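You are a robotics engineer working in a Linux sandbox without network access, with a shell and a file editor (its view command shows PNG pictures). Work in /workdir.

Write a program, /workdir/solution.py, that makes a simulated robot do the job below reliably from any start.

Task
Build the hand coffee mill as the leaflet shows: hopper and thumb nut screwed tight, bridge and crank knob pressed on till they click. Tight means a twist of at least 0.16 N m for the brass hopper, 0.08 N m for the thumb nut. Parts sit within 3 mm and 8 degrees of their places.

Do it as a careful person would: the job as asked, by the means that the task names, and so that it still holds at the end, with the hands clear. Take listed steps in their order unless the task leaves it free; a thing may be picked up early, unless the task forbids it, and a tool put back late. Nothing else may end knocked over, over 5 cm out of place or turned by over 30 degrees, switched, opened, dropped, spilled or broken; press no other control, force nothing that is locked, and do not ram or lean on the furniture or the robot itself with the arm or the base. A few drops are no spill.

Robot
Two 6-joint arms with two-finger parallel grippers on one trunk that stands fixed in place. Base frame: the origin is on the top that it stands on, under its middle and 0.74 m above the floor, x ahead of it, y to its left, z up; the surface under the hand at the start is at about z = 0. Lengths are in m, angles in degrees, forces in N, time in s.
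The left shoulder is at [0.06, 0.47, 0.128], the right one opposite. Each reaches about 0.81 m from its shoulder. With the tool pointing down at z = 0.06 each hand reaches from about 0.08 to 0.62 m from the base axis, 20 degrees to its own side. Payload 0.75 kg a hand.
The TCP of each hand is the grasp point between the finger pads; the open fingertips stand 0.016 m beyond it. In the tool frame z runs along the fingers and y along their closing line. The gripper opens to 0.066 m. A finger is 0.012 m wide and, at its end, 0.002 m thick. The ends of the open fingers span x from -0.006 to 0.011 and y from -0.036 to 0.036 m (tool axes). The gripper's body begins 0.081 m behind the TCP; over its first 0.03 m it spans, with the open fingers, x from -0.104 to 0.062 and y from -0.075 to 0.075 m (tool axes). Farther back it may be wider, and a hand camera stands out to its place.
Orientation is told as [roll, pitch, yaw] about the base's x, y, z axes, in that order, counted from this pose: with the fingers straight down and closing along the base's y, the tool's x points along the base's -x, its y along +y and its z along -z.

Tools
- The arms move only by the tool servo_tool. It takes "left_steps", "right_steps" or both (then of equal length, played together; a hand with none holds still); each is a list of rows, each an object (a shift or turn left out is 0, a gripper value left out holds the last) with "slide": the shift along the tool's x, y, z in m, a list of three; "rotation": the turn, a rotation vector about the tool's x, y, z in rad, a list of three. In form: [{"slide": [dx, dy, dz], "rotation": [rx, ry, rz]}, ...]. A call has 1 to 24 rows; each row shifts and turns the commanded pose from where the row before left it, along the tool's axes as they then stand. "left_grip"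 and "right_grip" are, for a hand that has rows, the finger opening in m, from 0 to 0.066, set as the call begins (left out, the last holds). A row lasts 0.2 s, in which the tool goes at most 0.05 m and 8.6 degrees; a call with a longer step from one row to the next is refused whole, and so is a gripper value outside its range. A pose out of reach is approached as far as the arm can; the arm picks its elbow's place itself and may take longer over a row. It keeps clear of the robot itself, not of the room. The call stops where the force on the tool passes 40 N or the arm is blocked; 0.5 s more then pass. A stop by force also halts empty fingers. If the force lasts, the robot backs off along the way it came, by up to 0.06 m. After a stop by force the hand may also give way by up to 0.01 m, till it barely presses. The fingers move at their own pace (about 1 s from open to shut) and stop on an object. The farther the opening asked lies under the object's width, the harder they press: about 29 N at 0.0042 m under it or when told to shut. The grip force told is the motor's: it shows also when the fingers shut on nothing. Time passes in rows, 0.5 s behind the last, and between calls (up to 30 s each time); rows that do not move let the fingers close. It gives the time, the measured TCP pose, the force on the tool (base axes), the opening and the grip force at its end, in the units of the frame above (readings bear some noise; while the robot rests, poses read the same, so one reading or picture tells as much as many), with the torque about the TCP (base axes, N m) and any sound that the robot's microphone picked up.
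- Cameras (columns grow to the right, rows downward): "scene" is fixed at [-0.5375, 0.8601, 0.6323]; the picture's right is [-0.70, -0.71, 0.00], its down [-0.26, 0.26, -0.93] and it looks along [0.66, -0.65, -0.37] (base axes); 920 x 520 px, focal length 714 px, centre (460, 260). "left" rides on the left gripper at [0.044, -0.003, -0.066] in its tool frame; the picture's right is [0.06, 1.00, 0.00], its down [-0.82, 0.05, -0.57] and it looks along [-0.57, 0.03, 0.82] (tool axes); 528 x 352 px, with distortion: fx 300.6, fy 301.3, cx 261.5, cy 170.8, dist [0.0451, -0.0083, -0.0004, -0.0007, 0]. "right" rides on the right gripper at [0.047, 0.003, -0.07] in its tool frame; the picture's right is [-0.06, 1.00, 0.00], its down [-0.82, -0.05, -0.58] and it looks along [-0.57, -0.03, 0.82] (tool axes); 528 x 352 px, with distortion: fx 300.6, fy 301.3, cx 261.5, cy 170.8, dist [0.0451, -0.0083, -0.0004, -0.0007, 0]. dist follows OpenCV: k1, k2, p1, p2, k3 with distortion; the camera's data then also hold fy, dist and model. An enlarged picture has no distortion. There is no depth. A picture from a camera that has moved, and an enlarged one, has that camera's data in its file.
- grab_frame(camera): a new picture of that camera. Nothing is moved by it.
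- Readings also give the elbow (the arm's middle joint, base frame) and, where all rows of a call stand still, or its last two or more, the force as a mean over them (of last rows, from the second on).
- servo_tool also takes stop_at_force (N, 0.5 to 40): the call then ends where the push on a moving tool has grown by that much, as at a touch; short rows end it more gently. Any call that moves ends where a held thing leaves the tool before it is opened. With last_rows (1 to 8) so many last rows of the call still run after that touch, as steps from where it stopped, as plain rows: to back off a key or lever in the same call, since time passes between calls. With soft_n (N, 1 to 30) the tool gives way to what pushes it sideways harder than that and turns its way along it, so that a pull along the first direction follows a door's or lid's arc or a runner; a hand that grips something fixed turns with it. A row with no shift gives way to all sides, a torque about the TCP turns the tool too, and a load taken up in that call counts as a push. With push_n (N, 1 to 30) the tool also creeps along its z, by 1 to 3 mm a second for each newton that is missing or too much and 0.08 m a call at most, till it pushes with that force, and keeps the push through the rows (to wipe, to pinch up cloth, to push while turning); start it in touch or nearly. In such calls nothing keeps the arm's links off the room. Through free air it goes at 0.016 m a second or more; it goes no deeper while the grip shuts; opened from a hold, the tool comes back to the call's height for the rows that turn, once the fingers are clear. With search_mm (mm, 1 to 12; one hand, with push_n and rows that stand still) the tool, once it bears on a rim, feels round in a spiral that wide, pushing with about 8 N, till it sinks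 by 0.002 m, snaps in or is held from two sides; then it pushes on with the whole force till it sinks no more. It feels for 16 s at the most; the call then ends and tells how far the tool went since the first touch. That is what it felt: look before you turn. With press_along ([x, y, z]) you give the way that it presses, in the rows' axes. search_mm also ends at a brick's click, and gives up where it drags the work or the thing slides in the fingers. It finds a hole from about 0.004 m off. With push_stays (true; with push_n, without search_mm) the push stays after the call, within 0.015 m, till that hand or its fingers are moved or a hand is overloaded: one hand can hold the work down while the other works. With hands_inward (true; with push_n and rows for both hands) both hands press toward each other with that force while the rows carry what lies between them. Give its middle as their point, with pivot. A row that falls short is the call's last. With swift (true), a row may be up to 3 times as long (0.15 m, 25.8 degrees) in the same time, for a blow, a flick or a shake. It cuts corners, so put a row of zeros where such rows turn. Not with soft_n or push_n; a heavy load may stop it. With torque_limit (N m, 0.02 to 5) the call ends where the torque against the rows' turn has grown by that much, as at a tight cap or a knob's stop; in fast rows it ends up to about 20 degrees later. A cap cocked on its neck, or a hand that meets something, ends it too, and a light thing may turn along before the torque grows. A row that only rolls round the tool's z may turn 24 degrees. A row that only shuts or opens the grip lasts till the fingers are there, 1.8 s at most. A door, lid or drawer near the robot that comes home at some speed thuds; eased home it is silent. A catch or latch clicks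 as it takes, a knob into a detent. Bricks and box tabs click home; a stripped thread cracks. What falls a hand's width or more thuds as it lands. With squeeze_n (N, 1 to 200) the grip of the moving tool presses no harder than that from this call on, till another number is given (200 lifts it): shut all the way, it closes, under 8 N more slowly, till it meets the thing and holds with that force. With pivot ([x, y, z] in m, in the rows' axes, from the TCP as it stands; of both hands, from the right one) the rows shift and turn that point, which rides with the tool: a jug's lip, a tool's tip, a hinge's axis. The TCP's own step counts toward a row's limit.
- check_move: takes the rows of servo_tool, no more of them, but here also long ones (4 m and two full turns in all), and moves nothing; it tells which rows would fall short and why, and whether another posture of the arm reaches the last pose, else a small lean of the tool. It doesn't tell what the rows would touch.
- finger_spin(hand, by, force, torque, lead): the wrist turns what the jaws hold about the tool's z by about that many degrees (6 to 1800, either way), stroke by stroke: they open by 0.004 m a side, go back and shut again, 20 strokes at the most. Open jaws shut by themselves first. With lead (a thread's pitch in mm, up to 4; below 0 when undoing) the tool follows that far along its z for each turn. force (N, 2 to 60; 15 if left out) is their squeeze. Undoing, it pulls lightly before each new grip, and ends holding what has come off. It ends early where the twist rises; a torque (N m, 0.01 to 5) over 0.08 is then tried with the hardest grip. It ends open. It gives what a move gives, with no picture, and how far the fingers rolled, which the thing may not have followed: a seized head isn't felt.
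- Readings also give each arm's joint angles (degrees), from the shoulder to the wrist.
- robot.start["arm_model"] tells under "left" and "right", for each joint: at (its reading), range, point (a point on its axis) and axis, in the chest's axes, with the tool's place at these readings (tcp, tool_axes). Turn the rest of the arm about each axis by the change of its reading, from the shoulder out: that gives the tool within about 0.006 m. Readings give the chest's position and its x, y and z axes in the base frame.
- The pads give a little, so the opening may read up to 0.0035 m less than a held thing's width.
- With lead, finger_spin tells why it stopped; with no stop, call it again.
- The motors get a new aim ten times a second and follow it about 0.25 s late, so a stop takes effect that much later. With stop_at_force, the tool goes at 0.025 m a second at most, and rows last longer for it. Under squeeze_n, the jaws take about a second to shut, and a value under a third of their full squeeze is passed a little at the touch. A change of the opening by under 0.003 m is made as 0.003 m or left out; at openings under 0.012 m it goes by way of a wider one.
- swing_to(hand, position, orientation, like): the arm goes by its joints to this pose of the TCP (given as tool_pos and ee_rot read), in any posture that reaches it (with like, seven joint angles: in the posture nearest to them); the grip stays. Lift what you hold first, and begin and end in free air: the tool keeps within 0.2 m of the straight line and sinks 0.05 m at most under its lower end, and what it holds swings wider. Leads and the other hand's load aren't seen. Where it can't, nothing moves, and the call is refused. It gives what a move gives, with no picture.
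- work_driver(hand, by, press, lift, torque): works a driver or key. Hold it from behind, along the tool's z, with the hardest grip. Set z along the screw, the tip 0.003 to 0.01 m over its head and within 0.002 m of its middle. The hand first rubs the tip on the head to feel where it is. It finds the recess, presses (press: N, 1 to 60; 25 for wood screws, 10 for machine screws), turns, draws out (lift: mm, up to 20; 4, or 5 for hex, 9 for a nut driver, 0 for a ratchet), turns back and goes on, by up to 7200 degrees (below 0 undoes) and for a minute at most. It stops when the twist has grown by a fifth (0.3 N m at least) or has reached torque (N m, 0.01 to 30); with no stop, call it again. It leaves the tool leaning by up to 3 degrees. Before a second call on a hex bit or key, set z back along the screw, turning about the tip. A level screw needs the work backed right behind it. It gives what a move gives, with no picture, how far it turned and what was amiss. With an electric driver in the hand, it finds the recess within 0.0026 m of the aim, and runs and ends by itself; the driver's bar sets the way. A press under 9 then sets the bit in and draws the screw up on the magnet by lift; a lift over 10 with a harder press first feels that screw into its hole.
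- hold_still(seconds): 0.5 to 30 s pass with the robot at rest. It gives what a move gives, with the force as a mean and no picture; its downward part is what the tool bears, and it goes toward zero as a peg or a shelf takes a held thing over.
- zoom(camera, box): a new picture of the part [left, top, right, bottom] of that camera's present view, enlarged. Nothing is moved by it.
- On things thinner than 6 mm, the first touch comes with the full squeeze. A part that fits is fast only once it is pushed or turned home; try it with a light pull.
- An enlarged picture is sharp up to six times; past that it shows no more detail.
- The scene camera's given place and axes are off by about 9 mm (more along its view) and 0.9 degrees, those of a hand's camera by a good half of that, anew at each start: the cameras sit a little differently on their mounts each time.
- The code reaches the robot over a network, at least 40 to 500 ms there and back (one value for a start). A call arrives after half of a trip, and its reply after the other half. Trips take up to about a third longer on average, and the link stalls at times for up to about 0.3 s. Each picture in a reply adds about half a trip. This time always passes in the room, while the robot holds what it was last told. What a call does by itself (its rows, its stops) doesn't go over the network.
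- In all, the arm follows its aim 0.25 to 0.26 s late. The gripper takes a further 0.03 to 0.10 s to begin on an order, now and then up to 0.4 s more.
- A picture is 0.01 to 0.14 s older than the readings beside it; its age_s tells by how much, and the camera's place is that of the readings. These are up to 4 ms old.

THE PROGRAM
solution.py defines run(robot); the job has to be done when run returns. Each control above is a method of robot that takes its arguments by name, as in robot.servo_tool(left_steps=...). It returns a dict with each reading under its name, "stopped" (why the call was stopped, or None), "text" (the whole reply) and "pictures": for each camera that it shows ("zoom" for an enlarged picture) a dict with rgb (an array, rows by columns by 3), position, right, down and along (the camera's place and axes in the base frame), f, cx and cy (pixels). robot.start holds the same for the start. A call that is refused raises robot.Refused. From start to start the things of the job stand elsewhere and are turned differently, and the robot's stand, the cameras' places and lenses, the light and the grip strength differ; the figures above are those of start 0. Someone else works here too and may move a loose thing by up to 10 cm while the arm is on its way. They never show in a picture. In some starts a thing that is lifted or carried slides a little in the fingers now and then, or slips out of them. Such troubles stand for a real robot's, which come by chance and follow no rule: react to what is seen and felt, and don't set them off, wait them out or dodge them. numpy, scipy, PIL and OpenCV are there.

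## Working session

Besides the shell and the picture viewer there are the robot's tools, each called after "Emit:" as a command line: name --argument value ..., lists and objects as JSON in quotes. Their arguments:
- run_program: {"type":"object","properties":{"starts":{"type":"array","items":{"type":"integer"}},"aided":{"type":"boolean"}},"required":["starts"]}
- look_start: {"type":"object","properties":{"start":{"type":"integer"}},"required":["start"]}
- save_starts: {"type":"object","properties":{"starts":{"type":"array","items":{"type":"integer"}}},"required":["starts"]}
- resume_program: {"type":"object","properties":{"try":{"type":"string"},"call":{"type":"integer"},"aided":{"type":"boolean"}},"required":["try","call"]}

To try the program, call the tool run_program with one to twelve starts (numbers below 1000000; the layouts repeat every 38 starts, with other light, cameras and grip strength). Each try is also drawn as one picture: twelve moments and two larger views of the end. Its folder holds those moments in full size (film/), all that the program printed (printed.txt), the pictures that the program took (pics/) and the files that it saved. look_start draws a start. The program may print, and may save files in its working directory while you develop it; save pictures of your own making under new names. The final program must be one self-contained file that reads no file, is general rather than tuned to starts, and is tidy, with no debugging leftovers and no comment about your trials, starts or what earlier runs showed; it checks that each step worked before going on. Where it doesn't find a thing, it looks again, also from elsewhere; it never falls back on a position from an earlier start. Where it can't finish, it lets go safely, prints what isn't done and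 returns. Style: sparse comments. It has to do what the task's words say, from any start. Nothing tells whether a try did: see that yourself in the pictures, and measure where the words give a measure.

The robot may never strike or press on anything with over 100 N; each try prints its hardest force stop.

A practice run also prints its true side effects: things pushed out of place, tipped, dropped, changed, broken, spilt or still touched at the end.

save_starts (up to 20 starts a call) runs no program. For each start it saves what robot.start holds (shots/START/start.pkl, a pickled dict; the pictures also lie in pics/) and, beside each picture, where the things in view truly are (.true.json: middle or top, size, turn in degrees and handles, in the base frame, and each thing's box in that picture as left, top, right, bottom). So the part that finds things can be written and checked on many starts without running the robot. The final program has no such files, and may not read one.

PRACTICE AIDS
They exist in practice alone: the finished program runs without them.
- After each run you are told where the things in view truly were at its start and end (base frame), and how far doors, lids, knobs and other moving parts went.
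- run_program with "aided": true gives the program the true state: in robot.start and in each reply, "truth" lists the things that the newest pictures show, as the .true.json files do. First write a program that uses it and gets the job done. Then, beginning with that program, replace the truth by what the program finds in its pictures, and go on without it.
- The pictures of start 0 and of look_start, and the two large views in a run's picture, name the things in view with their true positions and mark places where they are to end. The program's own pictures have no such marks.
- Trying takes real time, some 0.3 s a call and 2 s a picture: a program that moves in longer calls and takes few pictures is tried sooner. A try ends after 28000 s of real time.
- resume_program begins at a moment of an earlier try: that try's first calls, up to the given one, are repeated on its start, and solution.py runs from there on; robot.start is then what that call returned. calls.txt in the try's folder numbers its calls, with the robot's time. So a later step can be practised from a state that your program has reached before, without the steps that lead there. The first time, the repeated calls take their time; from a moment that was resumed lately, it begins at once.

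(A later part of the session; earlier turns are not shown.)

View /workdir/runs/004_start0/film.png

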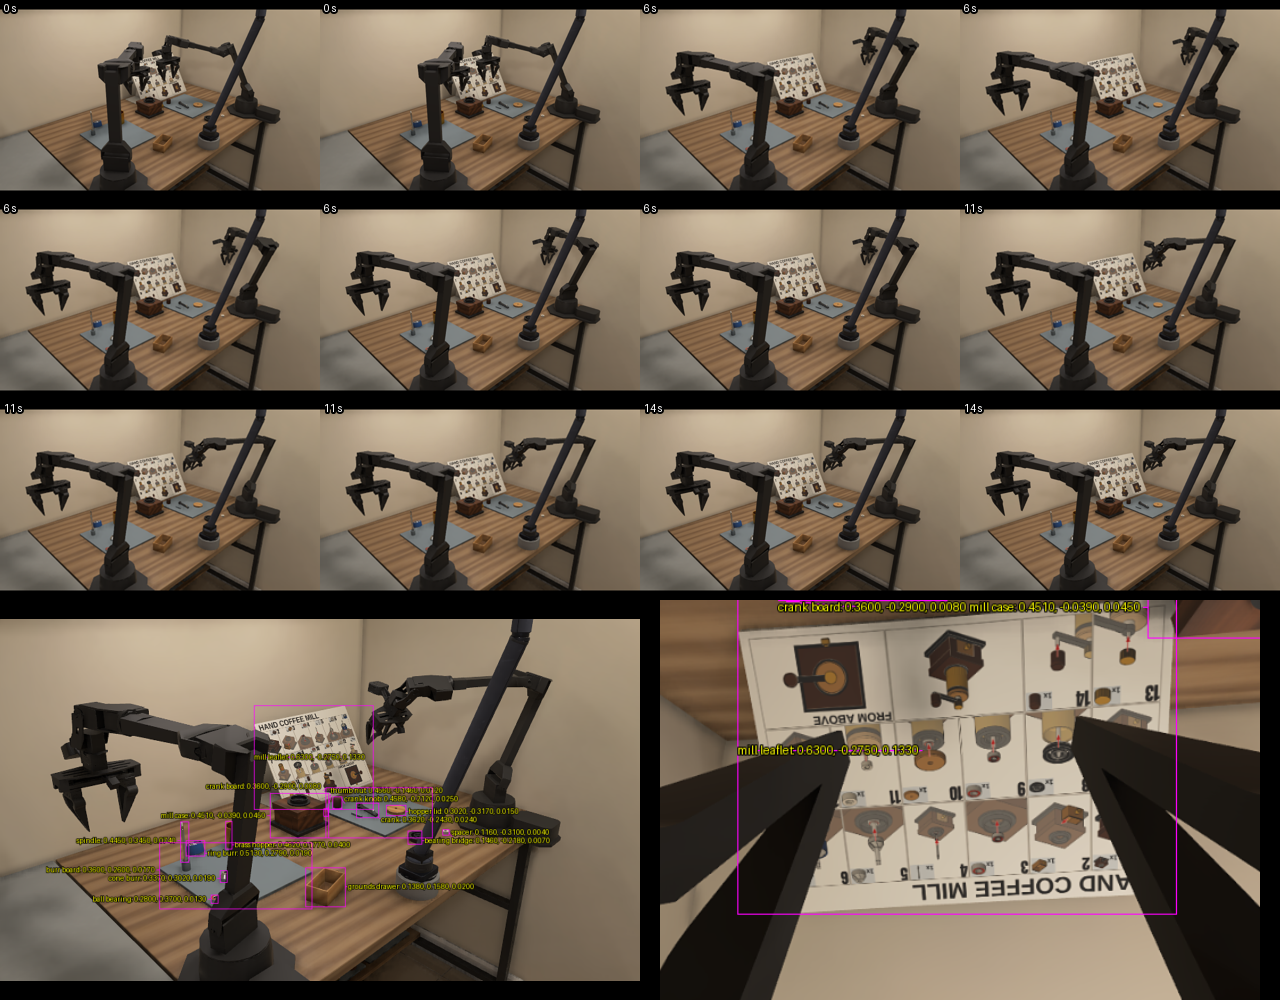

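View /workdir/runs/004_start0/z1.png

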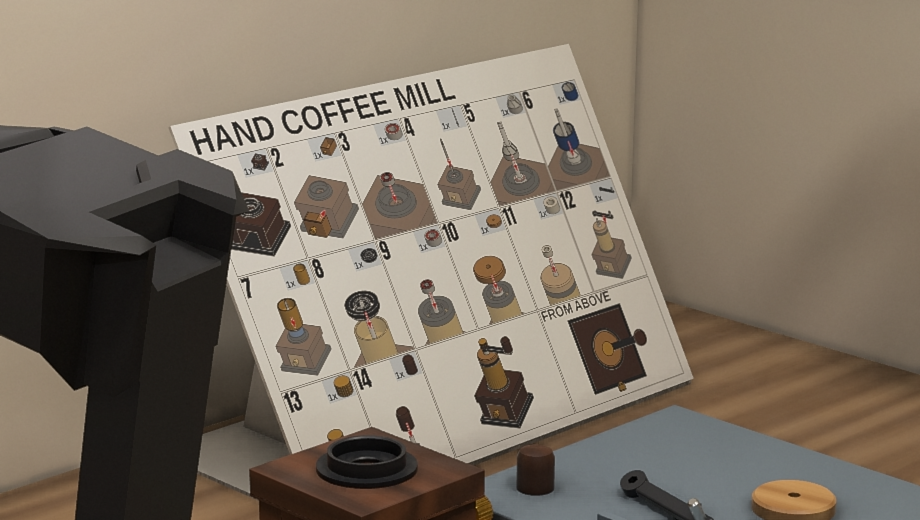

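```bash
cd /workdir/runs/004_start0; sed -n 6,43p printed.txt | grep -i "right_"; python3 -c "
import cv2,numpy as np
ims=[cv2.imread(f'rz{i}.png')[::-1,::-1] for i in range(1,7)]
cv2.imwrite('/tmp/a.png',np.vstack([np.hstack([ims[5],ims[4]]),np.hstack([ims[3],ims[2]]),np.hstack([ims[1],ims[0]])]))"
```

```text
right_tool_pos: [0.3419, -0.0845, 0.2433]
right_ee_rot: [-1.0, 0.7, 0.5]
right_ft_force: [4.3, 4.7, 3.6]
right_torque: [0.0, 0.1, 0.03]
right_finger_gap: 0.0659
right_gripper_force: 0.1
right_joint angles: [53.8, 27.6, 0.0, 47.6, 0.0, 106.0, 53.3]
right_elbow: [0.1731, -0.315, 0.3659]
right_tool_pos: [0.2756, -0.5596, 0.2554]
right_ee_rot: [2.1, -2.9, 10.0]
right_ft_force: [-3.9, 0.3, -3.0]
right_torque: [0.05, -0.06, 0.12]
right_finger_gap: 0.0659
right_gripper_force: 0.0
right_joint angles: [-25.4, -24.3, 0.0, 108.8, 3.4, 94.4, -35.2]
right_elbow: [-0.003, -0.4398, 0.426]
```

View /tmp/a.png

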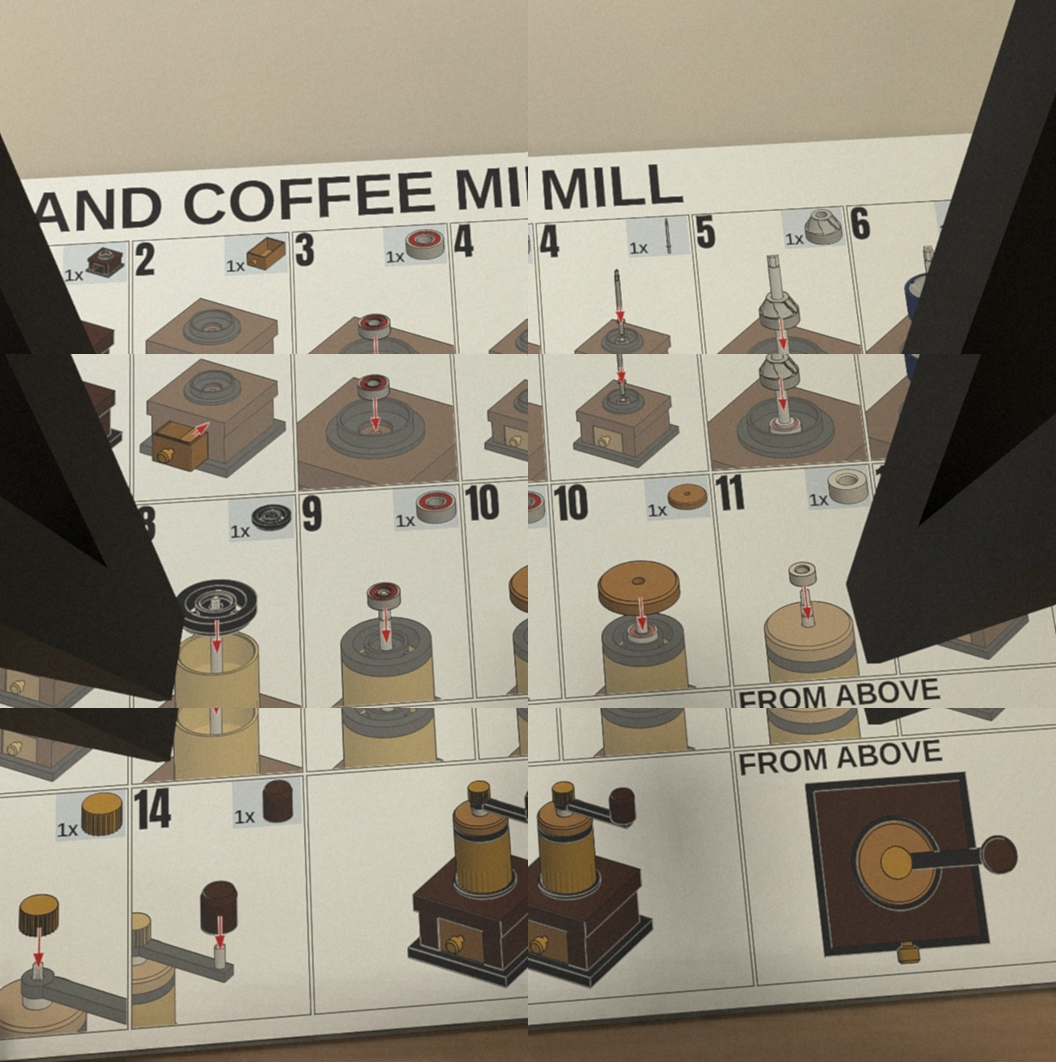

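```bash
cd /workdir; cat > solution.py <<'E'
import numpy as np, cv2, time, os
from scipy.spatial.transform import Rotation as Rot
R0=np.diag([-1.,1.,-1.])
def rot_of(rpy): return Rot.from_euler('xyz',rpy,degrees=True).as_matrix()@R0
def save(n,p): cv2.imwrite(n+'.png',p['rgb'][:,:,::-1])
def run(robot):
    st=robot.start
    print(os.getcwd())
    t=time.time()
    r=robot.servo_tool(right_steps=[{'slide':[0,0,-0.02]}]); print(time.time()-t, r['text'], list(r.keys()), type(r['pictures']), list(r['pictures'].keys()),r.get('taken'))
    t=time.time()
    r=robot.servo_tool(right_steps=[{'slide':[0,0,0.02]}]); print(time.time()-t)
    for c in r['pictures']:
        t=time.time(); a=r['pictures'][c]['rgb']; print(c,type(r['pictures'][c]),a.shape,time.time()-t)
    r=robot.check_move(right_steps=[{'slide':[0,0,-0.2]},{'rotation':[0,0,3.0]}]); print(r)
    k=0
    for y in [-0.15,-0.275,-0.40]:
      for z,x in [(0.27,0.45),(0.17,0.39)]:
        t=time.time()
        r=robot.swing_to(hand='right',position=[x,y,z],orientation=[0,-25,0]); print('swing',time.time()-t,r['right_tool_pos'],r['stopped'])
        t=time.time()
        r=robot.zoom(camera='right',box=[150,90,380,243]); save(f'l{k}',r['pictures']['zoom']); print('zoom',time.time()-t)
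        r=robot.zoom(camera='right',box=[150,0,380,153]); save(f'm{k}',r['pictures']['zoom'])
        k+=1
E
```

```text
(no output)
```

Emit:
run_program --starts '[1000]'

```text
start 1000: the program ran to its end; ended at 18 s after 21 calls; force stops 0; side effects: none; picture: runs/005_start1000/film.png
truly, at the start (base frame, m): mill case middle [0.316, -0.014, 0.045], turned 120.0 degrees; grounds drawer middle [0.302, 0.203, 0.029], turned 154.0 degrees; ball bearing middle [0.177, 0.14, 0.004], turned 45.0 degrees; ball bearing middle [0.264, 0.321, 0.013], turned -169.0 degrees; spindle middle [0.484, 0.35, 0.074], turned -99.0 degrees; cone burr middle [0.389, 0.232, 0.019], turned 55.0 degrees; ring burr middle [0.47, 0.124, 0.019], turned -117.0 degrees; hopper lid middle [0.108, -0.274, 0.006], turned 155.0 degrees; spacer middle [0.25, -0.288, 0.013], turned 116.0 degrees; crank middle [0.441, -0.193, 0.022], turned 113.0 degrees; brass hopper middle [0.474, 0.286, 0.04], turned 57.0 degrees; bearing bridge middle [0.299, -0.195, 0.016], turned -45.0 degrees; thumb nut middle [0.427, -0.358, 0.017], turned 59.0 degrees; crank knob middle [0.355, -0.299, 0.025], turned 165.0 degrees; crank board middle [0.365, -0.273, 0.008], turned -90.0 degrees; burr board middle [0.386, 0.28, 0.017], turned -99.0 degrees
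truly, at the end (base frame, m): mill case middle [0.316, -0.014, 0.045], turned 120.0 degrees; grounds drawer middle [0.302, 0.203, 0.029], turned 154.0 degrees; ball bearing middle [0.177, 0.14, 0.004], turned 45.0 degrees; ball bearing middle [0.264, 0.321, 0.013], turned -169.0 degrees; spindle middle [0.484, 0.35, 0.074], turned -99.0 degrees; cone burr middle [0.389, 0.232, 0.019], turned 55.0 degrees; ring burr middle [0.47, 0.124, 0.019], turned -117.0 degrees; hopper lid middle [0.108, -0.274, 0.006], turned 155.0 degrees; spacer middle [0.25, -0.288, 0.013], turned 116.0 degrees; crank middle [0.441, -0.193, 0.022], turned 113.0 degrees; brass hopper middle [0.474, 0.286, 0.04], turned 57.0 degrees; bearing bridge middle [0.299, -0.195, 0.016], turned -45.0 degrees; thumb nut middle [0.427, -0.358, 0.017], turned 59.0 degrees; crank knob middle [0.355, -0.299, 0.025], turned 165.0 degrees; crank board middle [0.365, -0.273, 0.008], turned -90.0 degrees; mill leaflet middle [0.63, -0.275, 0.133], turned -90.0 degrees
/workdir/runs/005_start1000
0.42424941062927246 time: 0.9
left_tool_pos: [0.3362, 0.1076, 0.244]
left_ee_rot: [1.0, 0.8, -0.3]
left_ft_force: [-1.4, 2.7, -2.1]
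left_torque: [-0.07, -0.02, 0.01]
left_finger_gap: 0.0659
left_gripper_force: 0.1
left_joint angles: [52.6, 21.7, 0.0, 57.0, 0.1, 102.6, 52.3]
left_elbow: [0.1609, 0.3381, 0.385]
right_tool_pos: [0.3156, -0.1576, 0.2859]
right_ee_rot: [-0.9, 0.8, 0.5]
right_ft_force: [-7.5, -7.3, -5.5]
right_torque: [-0.03, -0.08, -0.06]
right_finger_gap: 0.0659
right_gripper_force: 0.1
right_joint angles: [50.7, 11.3, 0.0, 64.2, 0.1, 105.7, 50.2]
right_elbow: [0.134, -0.3791, 0.4113]
right joints allow a turn about the tool's z of: [120.0, -220.0]
chest position: [0.0001, -0.0001, 0.1282]
chest axes: [[1.0, 0.0, 0.0], [0.0, 1.0, 0.0], [0.0, 0.0, 1.0]] ['stopped', 'text', 'time', 'left_tool_pos', 'left_ee_rot', 'left_ft_force', 'left_torque', 'left_finger_gap', 'left_gripper_force', 'left_joint angles', 'left_elbow', 'right_tool_pos', 'right_ee_rot', 'right_ft_force', 'right_torque', 'right_finger_gap', 'right_gripper_force', 'right_joint angles', 'right_elbow', "right joints allow a turn about the tool's z of", 'chest position', 'chest axes', 'pictures'] <class 'dict'> [] None
0.45058774948120117
{'stopped': None, 'text': 'right hand would fall short: row 1, 2 (row 1: joint 5 at its end (1 is at the shoulder); short by 0.11 m and 0.0 degrees; no clear posture reaches the last pose from here)', 'right hand would fall short': 'row 1, 2 (row 1: joint 5 at its end (1 is at the shoulder); short by 0.11 m and 0.0 degrees; no clear posture reaches the last pose from here)', 'pictures': {}}
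swing 0.6096830368041992 [0.4468, -0.1507, 0.2597] None
zoom 0.5293927192687988
swing 0.7475149631500244 [0.391, -0.1512, 0.1562] None
zoom 0.5058765411376953
swing 0.6469871997833252 [0.4504, -0.2738, 0.2523] None
zoom 0.43880772590637207
swing 0.7244002819061279 [0.3902, -0.277, 0.1611] None
zoom 0.528066873550415
swing 0.7007999420166016 [0.4494, -0.3992, 0.255] None
zoom 0.4596517086029053
swing 0.7419958114624023 [0.3896, -0.402, 0.1636] None
zoom 0.554678201675415
```

```bash
cd /workdir/runs/005_start1000; python3 -c "
import cv2,numpy as np
def m(l,n):
    ims=[cv2.imread(f'{i}.png')[::-1,::-1][:352] for i in l]
    cv2.imwrite(n,np.vstack([np.hstack(ims[i:i+3]) for i in range(0,len(ims),3)]))
m(['l0','l2','l4','m0','m2','m4','l1','l3','l5','m1','m3','m5'],'/tmp/a.png')"
```

```text
(no output)
```

View /tmp/a.png

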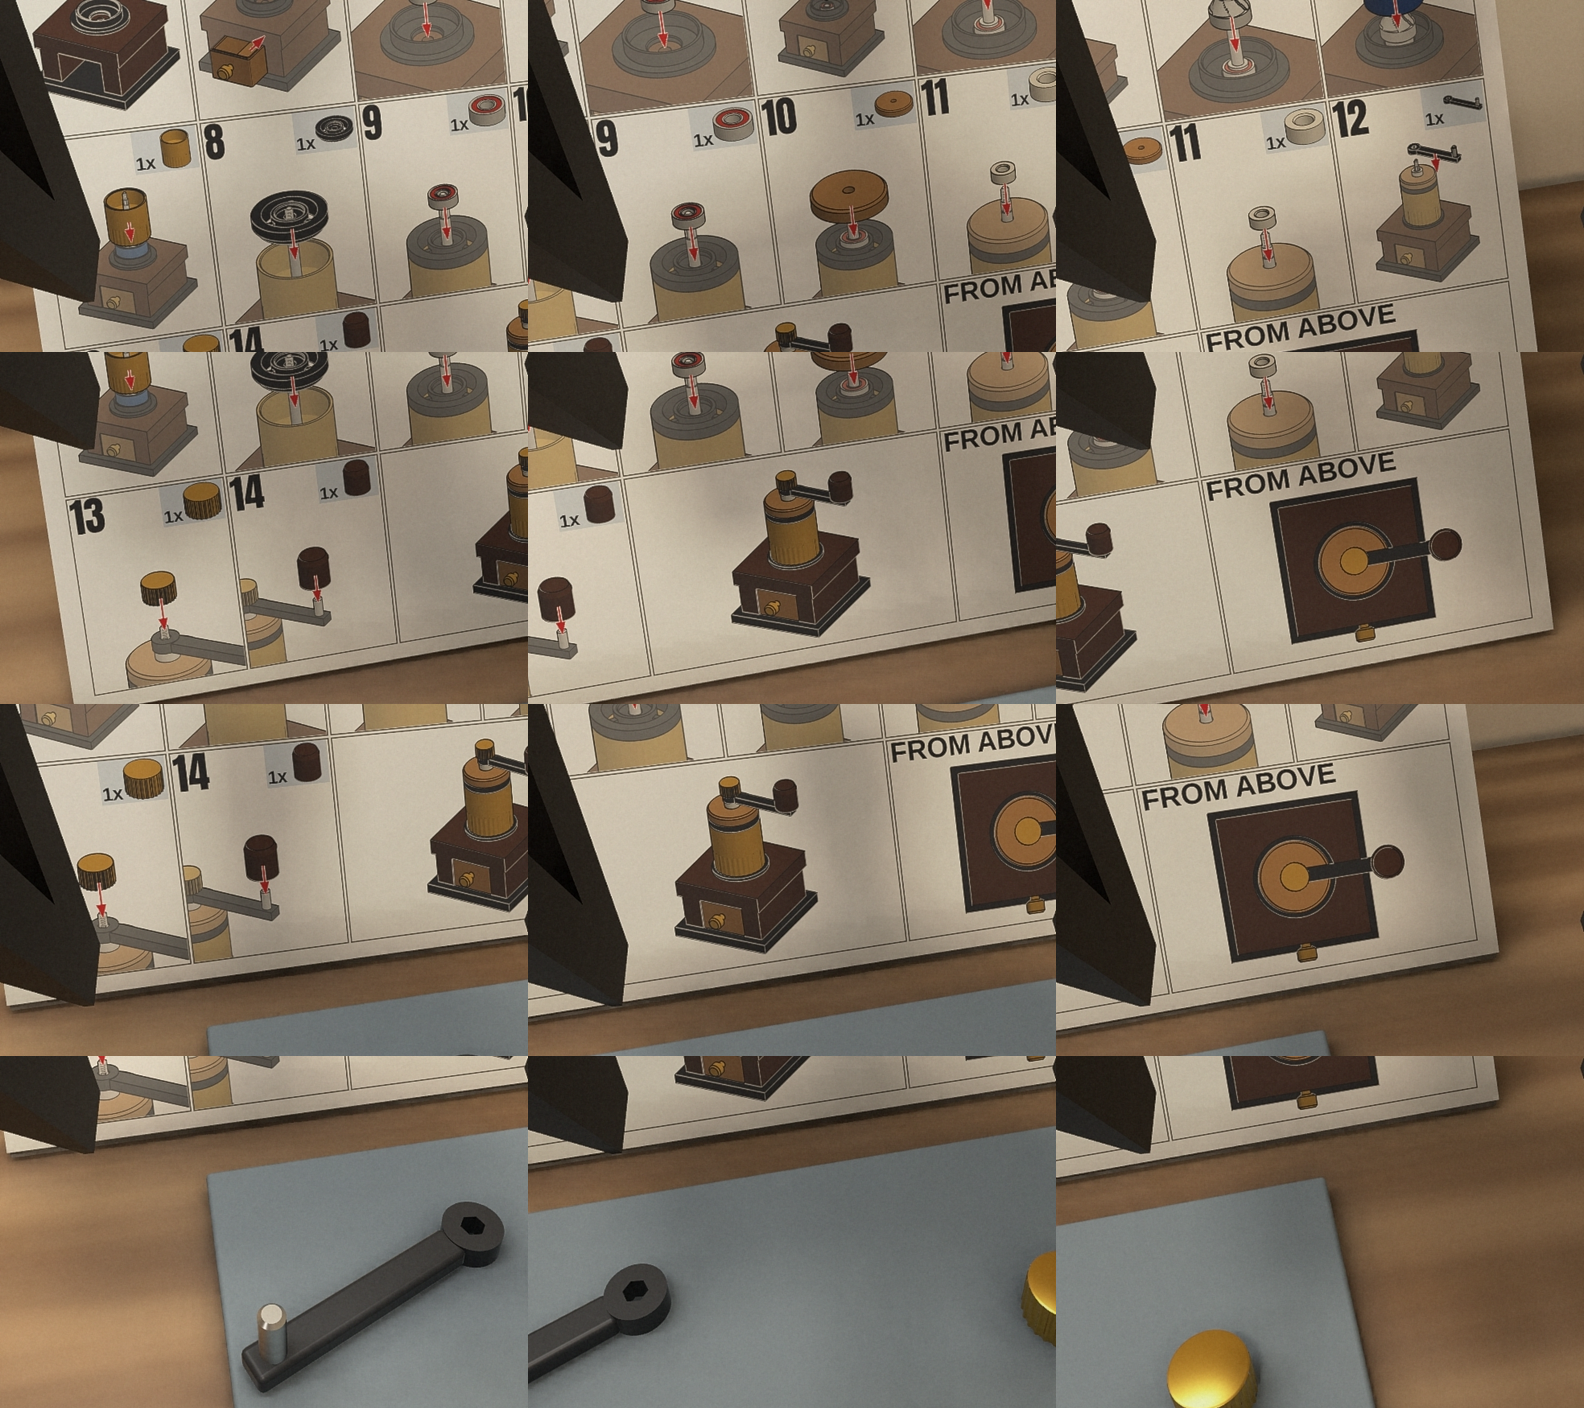

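```bash
mkdir -p /workdir/dev; cd /workdir; cat > dev/x0.py <<'E'
import numpy as np, cv2, time, os, pickle
from scipy.spatial.transform import Rotation as Rot
R0=np.diag([-1.,1.,-1.])
def rot_of(rpy): return Rot.from_euler('xyz',rpy,degrees=True).as_matrix()@R0
def rpy_of(R): return Rot.from_matrix(R@R0).as_euler('xyz',degrees=True)
def save(n,p): cv2.imwrite(n+'.png',p['rgb'][:,:,::-1])
CAM={'left':np.array([0.044,-0.003,-0.066]),'right':np.array([0.047,0.003,-0.07])}
def unit(v): v=np.array(v,float); return v/np.linalg.norm(v)
def view_pose(hand,P,dist,yaw,pitch):
    R=rot_of([0,pitch,yaw])
    al=R@unit([-0.57,0.03 if hand=='left' else -0.03,0.82])
    c=np.array(P)-al*dist
    return c-R@CAM[hand],R
def proj(p,P):
    d=np.array(P)-p['position']; z=d@p['along']
    return np.array([p['cx']+p['f']*(d@p['right'])/z,p['cy']+p['f']*(d@p['down'])/z]),z
def truth(r):
    t=r['truth']
    return t['things'] if isinstance(t,dict) else t
E
cat > solution.py <<'E'
import sys; sys.path.insert(0,'/workdir/dev')
from x0 import *
def run(robot):
    st=robot.start
    T=truth(st); print(st['truth'] if 0 else T[0])
    names={}
    for t in T: names.setdefault(t['name'],t)
    def shoot(hand,name,P,dist,yaw,pitch,size):
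        pos,R=view_pose(hand,P,dist,yaw,pitch)
        try: r=robot.swing_to(hand=hand,position=list(pos),orientation=list(rpy_of(R)))
        except robot.Refused as e: print(name,'refused',e); return
        print(name,pos.round(3),r[hand+'_tool_pos'],r[hand+'_ee_rot'],r[hand+'_joint angles'],r['stopped'])
        p=robot.grab_frame(camera=hand)['pictures'][hand]; save(name+'_w',p)
        uv,z=proj(p,P); h=p['f']*(size/2+0.012)/z
        b=[max(0,uv[0]-1.5*h),max(0,uv[1]-h),min(528,uv[0]+1.5*h),min(352,uv[1]+h)]
        p=robot.zoom(camera=hand,box=[float(v) for v in b])['pictures']['zoom']; save(name,p)
    robot.swing_to(hand='right',position=[0.3,-0.35,0.28],orientation=[0,0,0])
    for n in ['ball bearing','cone burr','ring burr','brass hopper','grounds drawer']:
        t=names[n]
        shoot('left',n.replace(' ','_'),t['centre'],0.19 if n in('brass hopper','grounds drawer') else 0.16,-30 if n!='brass hopper' else 60,10,max(t['size']))
        robot.servo_tool(left_steps=[{'slide':[0,0,-0.04]}]*3)
    t=names['spindle']; c=np.array(t['centre'])
    shoot('left','sp0',c+[0,0,0.05],0.13,40,-25,0.03)
    shoot('left','sp1',c+[0,0,0.0],0.22,40,-25,0.15)
    shoot('left','sp2',c+[0,0,-0.04],0.22,40,-25,0.05)
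    robot.servo_tool(left_steps=[{'slide':[0,0,-0.04]}]*2)
    c=np.array(names['mill case']['centre'])
    shoot('left','case0',c+[0,0,0.04],0.2,-50,0,0.14)
    shoot('left','case1',c+[0,0,0.045],0.14,-50,0,0.06)
    shoot('left','case2',c+[0,0,0.045],0.16,-50,30,0.06)
    robot.swing_to(hand='left',position=[0.3,0.35,0.28],orientation=[0,0,0])
    shoot('right','case3',c,0.25,40,-20,0.14)
    shoot('right','case4',c,0.25,100,-15,0.14)
    for n in ['hopper lid','spacer','crank','bearing bridge','thumb nut','crank knob']:
        t=names[n]
        shoot('right',n.replace(' ','_'),t['centre'],0.16,30,0,max(t['size']))
        robot.servo_tool(right_steps=[{'slide':[0,0,-0.04]}]*3)
    for i,y in enumerate([-0.14,-0.21,-0.28,-0.35,-0.42]):
        shoot('right',f'leaf{i}',[0.655,y,0.19],0.2,0,-25,0.06)
E
```

```text
(no output)
```

Emit:
run_program --starts '[1000]' --aided true

```text
start 1000: the program ran to its end; ended at 85 s after 84 calls; force stops 0; side effects: none; picture: runs/006_start1000/film.png
truly, at the start (base frame, m): mill case middle [0.316, -0.014, 0.045], turned 120.0 degrees; grounds drawer middle [0.302, 0.203, 0.029], turned 154.0 degrees; ball bearing middle [0.177, 0.14, 0.004], turned 45.0 degrees; ball bearing middle [0.264, 0.321, 0.013], turned -169.0 degrees; spindle middle [0.484, 0.35, 0.074], turned -99.0 degrees; cone burr middle [0.389, 0.232, 0.019], turned 55.0 degrees; ring burr middle [0.47, 0.124, 0.019], turned -117.0 degrees; hopper lid middle [0.108, -0.274, 0.006], turned 155.0 degrees; spacer middle [0.25, -0.288, 0.013], turned 116.0 degrees; crank middle [0.441, -0.193, 0.022], turned 113.0 degrees; brass hopper middle [0.474, 0.286, 0.04], turned 57.0 degrees; bearing bridge middle [0.299, -0.195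, 0.016], turned -45.0 degrees; thumb nut middle [0.427, -0.358, 0.017], turned 59.0 degrees; crank knob middle [0.355, -0.299, 0.025], turned 165.0 degrees; crank board middle [0.365, -0.273, 0.008], turned -90.0 degrees; burr board middle [0.386, 0.28, 0.017], turned -99.0 degrees
truly, at the end (base frame, m): mill case middle [0.316, -0.014, 0.045], turned 120.0 degrees; grounds drawer middle [0.302, 0.203, 0.029], turned 154.0 degrees; ball bearing middle [0.177, 0.14, 0.004], turned 45.0 degrees; ball bearing middle [0.264, 0.321, 0.013], turned -169.0 degrees; spindle middle [0.484, 0.35, 0.074], turned -99.0 degrees; cone burr middle [0.389, 0.232, 0.019], turned 55.0 degrees; ring burr middle [0.47, 0.124, 0.019], turned -117.0 degrees; hopper lid middle [0.108, -0.274, 0.006], turned 155.0 degrees; spacer middle [0.25, -0.288, 0.013], turned 116.0 degrees; crank middle [0.441, -0.193, 0.022], turned 113.0 degrees; brass hopper middle [0.474, 0.286, 0.04], turned 57.0 degrees; bearing bridge middle [0.299, -0.195, 0.016], turned -45.0 degrees; thumb nut middle [0.427, -0.358, 0.017], turned 59.0 degrees; crank knob middle [0.355, -0.299, 0.025], turned 165.0 degrees; mill leaflet middle [0.63, -0.275, 0.133], turned -90.0 degrees; burr board middle [0.386, 0.28, 0.017], turned -99.0 degrees
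0.2, 0.0, 57.5, 1.8, 93.8, 10.1] None
brass_hopper [0.452 0.243 0.14 ] [0.4513, 0.242, 0.1257] [1.9, 10.2, 59.6] [25.8, 21.9, 0.0, 80.0, 10.2, 81.0, 83.3] None
grounds_drawer [0.259 0.225 0.129] [0.2603, 0.2255, 0.1221] [0.3, 11.3, -29.0] [48.5, 2.6, 0.0, 108.4, 3.5, 79.9, 18.5] None
sp0 [0.45  0.321 0.148] [0.4477, 0.3188, 0.145] [0.9, -24.5, 39.2] [32.3, 7.7, 0.0, 99.9, -25.5, 67.3, 80.5] None
sp1 [0.393 0.269 0.143] [0.3934, 0.2685, 0.1334] [1.8, -24.5, 39.1] [43.4, 6.8, 0.0, 103.5, -26.1, 70.3, 91.9] None
sp2 [0.393 0.269 0.103] [0.3919, 0.2701, 0.1017] [0.8, -24.6, 39.8] [43.4, 8.4, 0.0, 108.0, -27.4, 64.3, 95.6] None
case0 [0.269 0.038 0.183] [0.2697, 0.0417, 0.1736] [0.7, 1.3, -49.5] [64.1, 25.2, 0.0, 64.9, -0.3, 91.3, 14.5] None
case1 [0.292 0.013 0.139] [0.2881, 0.0162, 0.1299] [0.7, 1.6, -49.9] [63.4, 33.3, 0.0, 59.8, -0.3, 88.6, 13.4] None
case2 refused it found no way there; nothing moved
case3 [ 0.209 -0.098  0.139] [0.209, -0.0996, 0.1364] [-0.3, -19.4, 40.1] [73.4, 0.2, 0.0, 109.8, -13.2, 54.5, 39.6] None
case4 [ 0.334 -0.14   0.151] [0.3299, -0.143, 0.1428] [0.9, -13.8, 99.7] [45.0, 9.3, 0.0, 95.7, 12.7, 68.2, -58.9] None
hopper_lid [ 0.069 -0.295  0.067] [0.0694, -0.2958, 0.0656] [-0.4, 0.5, 30.3] [86.6, -26.0, 0.0, 147.9, 0.3, 58.7, 56.1] None
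spacer [ 0.211 -0.309  0.074] [0.2053, -0.312, 0.0702] [-0.3, 1.2, 30.1] [47.3, -17.5, 0.0, 140.2, 0.1, 58.6, 17.2] None
crank [ 0.402 -0.214  0.083] [0.3951, -0.216, 0.0763] [-0.1, 1.6, 30.0] [37.1, 18.2, 0.0, 95.0, 0.1, 68.4, 7.0] None
bearing_bridge [ 0.26  -0.216  0.077] [0.2604, -0.2183, 0.0705] [-0.5, 1.5, 30.1] [51.4, 2.1, 0.0, 119.1, 0.1, 60.4, 21.2] None
thumb_nut [ 0.388 -0.379  0.078] [0.3858, -0.378, 0.0762] [0.1, 0.7, 29.9] [15.8, 3.9, 0.0, 115.5, 0.0, 61.3, -14.1] None
crank_knob [ 0.316 -0.32   0.086] [0.3157, -0.3222, 0.0808] [0.0, 1.5, 30.2] [30.0, -3.5, 0.0, 123.6, 0.0, 61.4, -0.2] None
leaf0 [ 0.554 -0.137  0.247] [0.5539, -0.1379, 0.2344] [-1.2, -23.8, 0.6] [39.0, 48.8, 0.0, 14.3, -15.6, 98.4, 33.9] None
leaf1 [ 0.554 -0.207  0.247] [0.5559, -0.2027, 0.2284] [-0.9, -23.5, 0.2] [33.0, 29.9, 0.0, 49.9, -13.4, 80.9, 32.8] None
leaf2 [ 0.554 -0.277  0.247] [0.557, -0.276, 0.2288] [-0.9, -23.2, 0.0] [25.2, 21.1, 0.0, 64.0, -10.9, 74.4, 26.4] None
leaf3 [ 0.554 -0.347  0.247] [0.5567, -0.3472, 0.2304] [-0.6, -23.2, -0.3] [16.7, 15.3, 0.0, 72.3, -7.6, 70.5, 18.2] None
leaf4 [ 0.554 -0.417  0.247] [0.5562, -0.4173, 0.2307] [-0.3, -23.1, -0.3] [7.3, 12.1, 0.0, 76.8, -3.5, 68.2, 8.3] None
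```

```bash
cd /workdir; cat > dev/mont.py <<'E'
import cv2,numpy as np,sys,glob
def mont(files,out='/tmp/a.png',cols=3,w=528,flip=False,label=True):
    ims=[]
    for f in files:
        im=cv2.imread(f) if isinstance(f,str) else f
        if im is None: continue
        if flip: im=im[::-1,::-1]
        h=int(w*2/3)
        s=min(w/im.shape[1],h/im.shape[0]); im=cv2.resize(im,None,fx=s,fy=s,interpolation=cv2.INTER_AREA if s<1 else cv2.INTER_LINEAR)
        c=np.zeros((h,w,3),np.uint8); c[:min(h,im.shape[0]),:min(w,im.shape[1])]=im[:h,:w]
        if label and isinstance(f,str): cv2.putText(c,f.split('/')[-1][:-4],(3,13),0,0.45,(0,255,255),1)
        ims.append(c)
    while len(ims)%cols: ims.append(np.zeros_like(ims[0]))
    cv2.imwrite(out,np.vstack([np.hstack(ims[i:i+cols]) for i in range(0,len(ims),cols)]))
if __name__=='__main__':
    import argparse
    a=argparse.ArgumentParser(); a.add_argument('f',nargs='+'); a.add_argument('-o',default='/tmp/a.png'); a.add_argument('-c',type=int,default=3); a.add_argument('-w',type=int,default=528); a.add_argument('-r',action='store_true')
    a=a.parse_args(); mont(a.f,a.o,a.c,a.w,a.r)
E
cd runs/006_start1000; python3 ../../dev/mont.py -r ball_bearing.png cone_burr.png ring_burr.png brass_hopper.png grounds_drawer.png sp0.png sp1.png sp2.png case0.png case1.png case3.png case4.png; python3 ../../dev/mont.py -r -o /tmp/b.png hopper_lid.png spacer.png crank.png bearing_bridge.png thumb_nut.png crank_knob.png leaf0.png leaf1.png leaf2.png leaf3.png leaf4.png case4_w.png
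```

```text
(no output)
```

View /tmp/a.png

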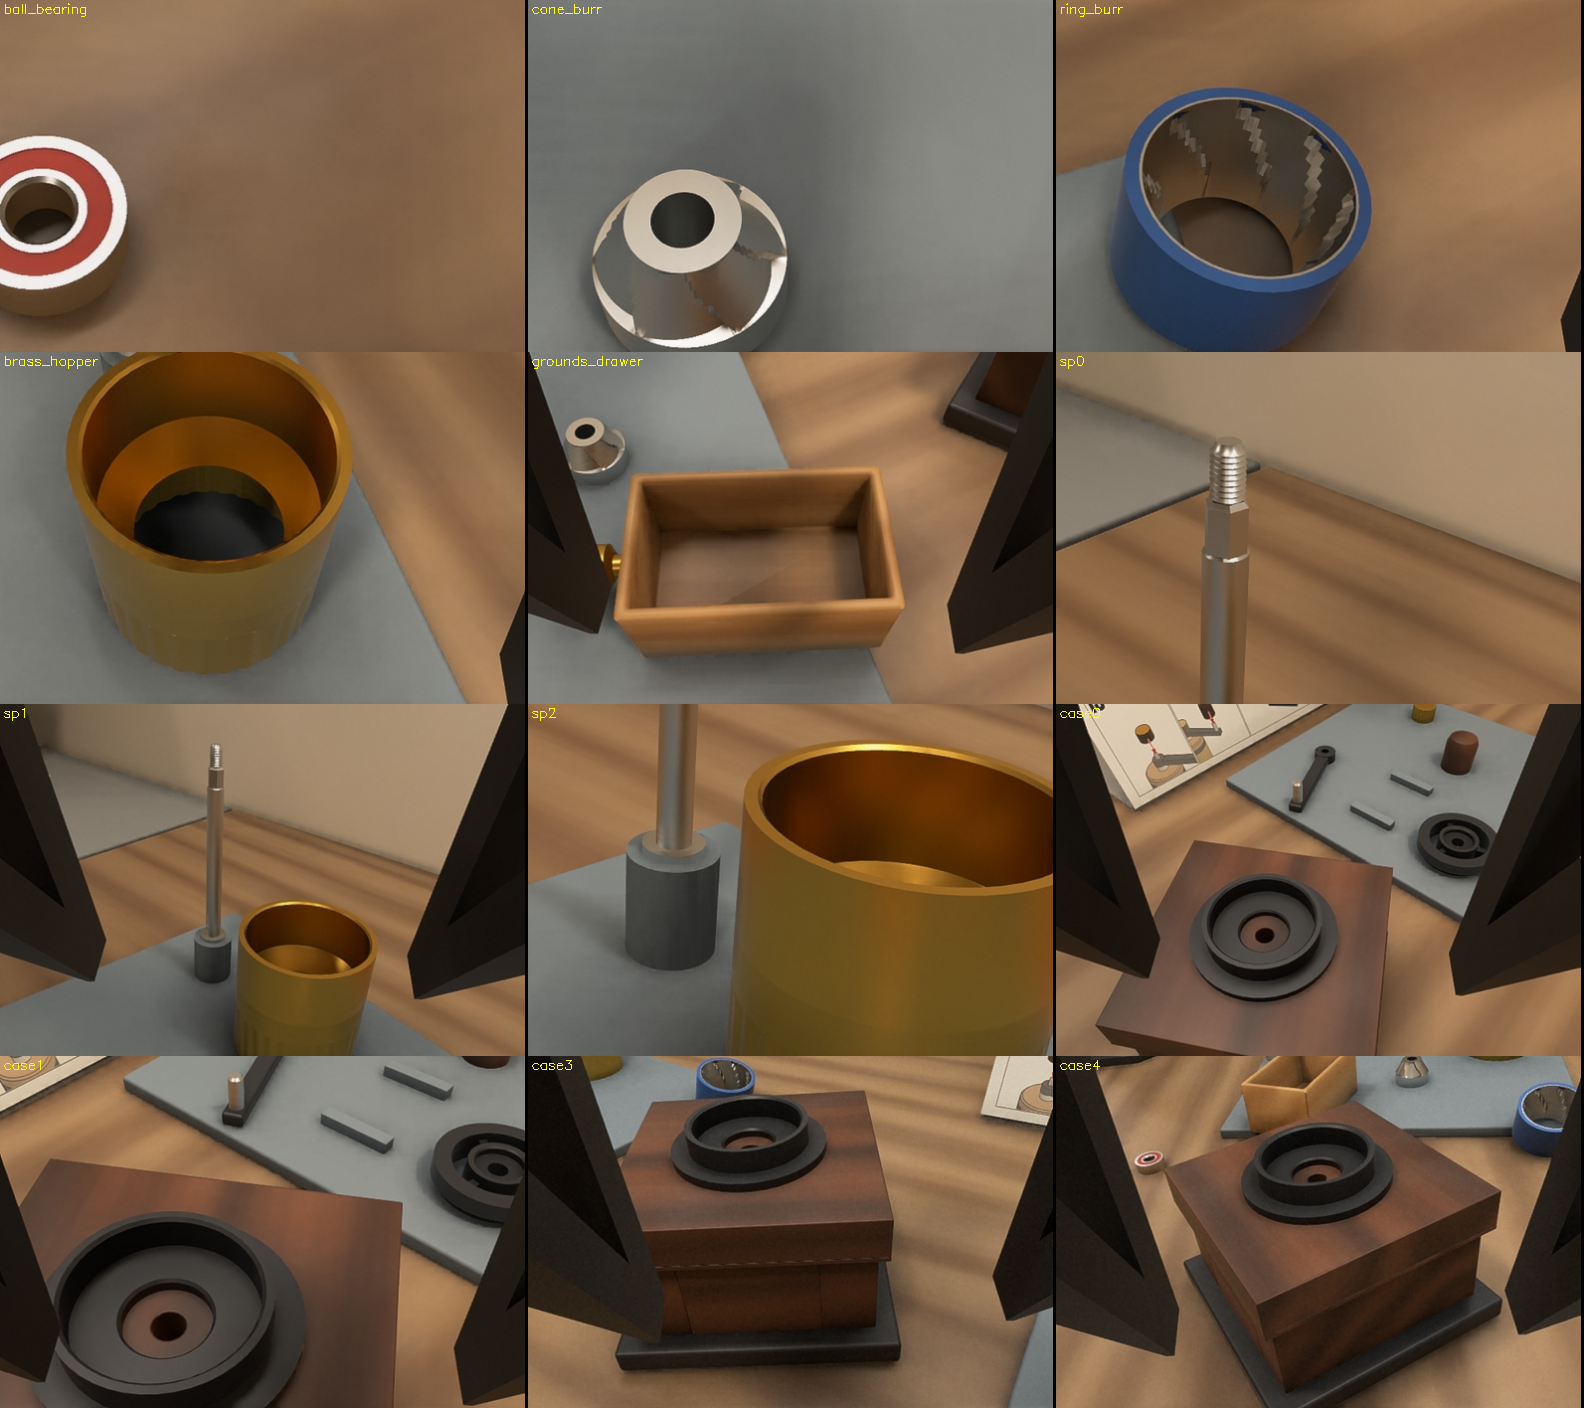

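View /tmp/b.png

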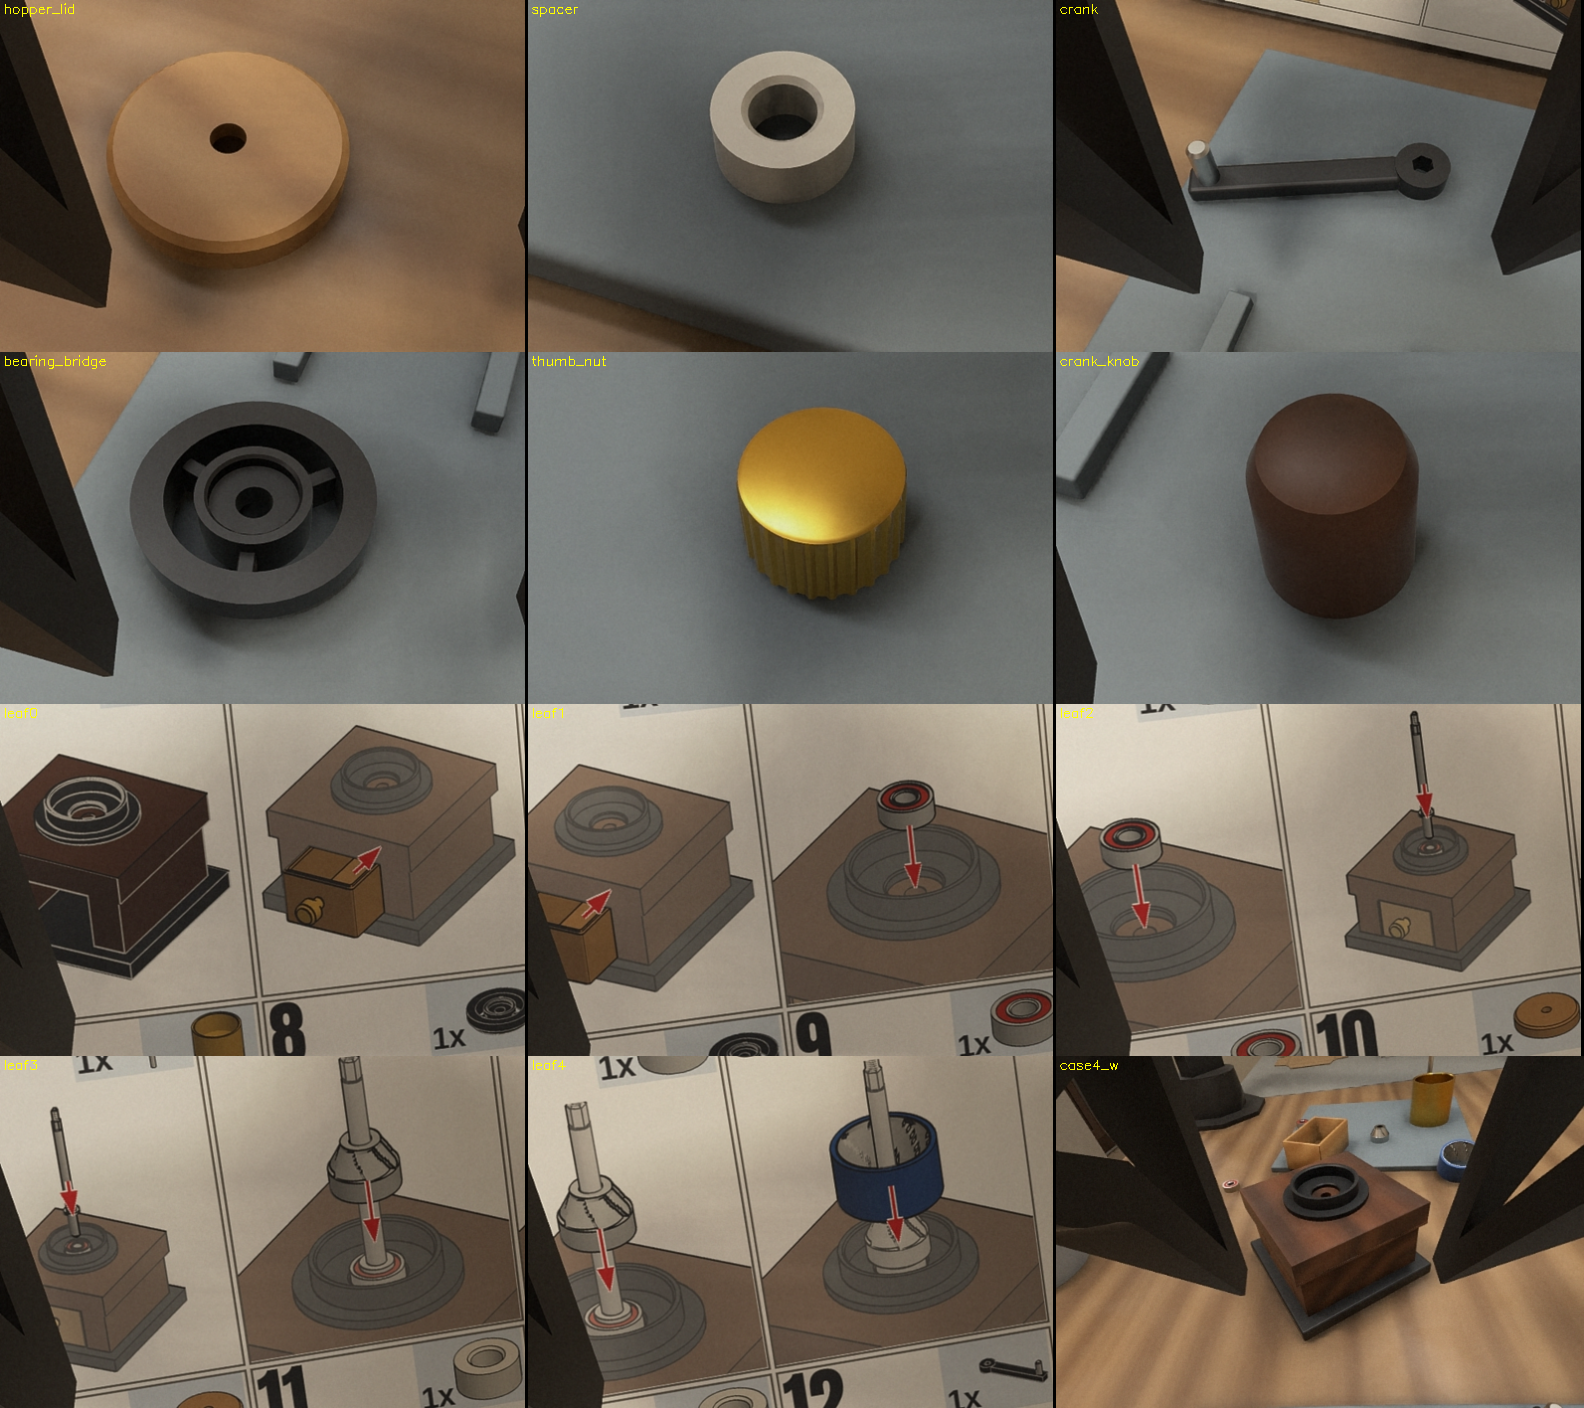

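```bash
cd /workdir; python3 - <<'E'
import sys; sys.path.insert(0,'dev')
from mont import *
import cv2
ims=[]
for s in range(2,38,2):
    ims.append(cv2.imread(f'shots/{s}/pics/000_scene.png')[150:490,190:700])
mont(ims,'/tmp/a.png',cols=4,w=400)
E
```

```text
(no output)
```

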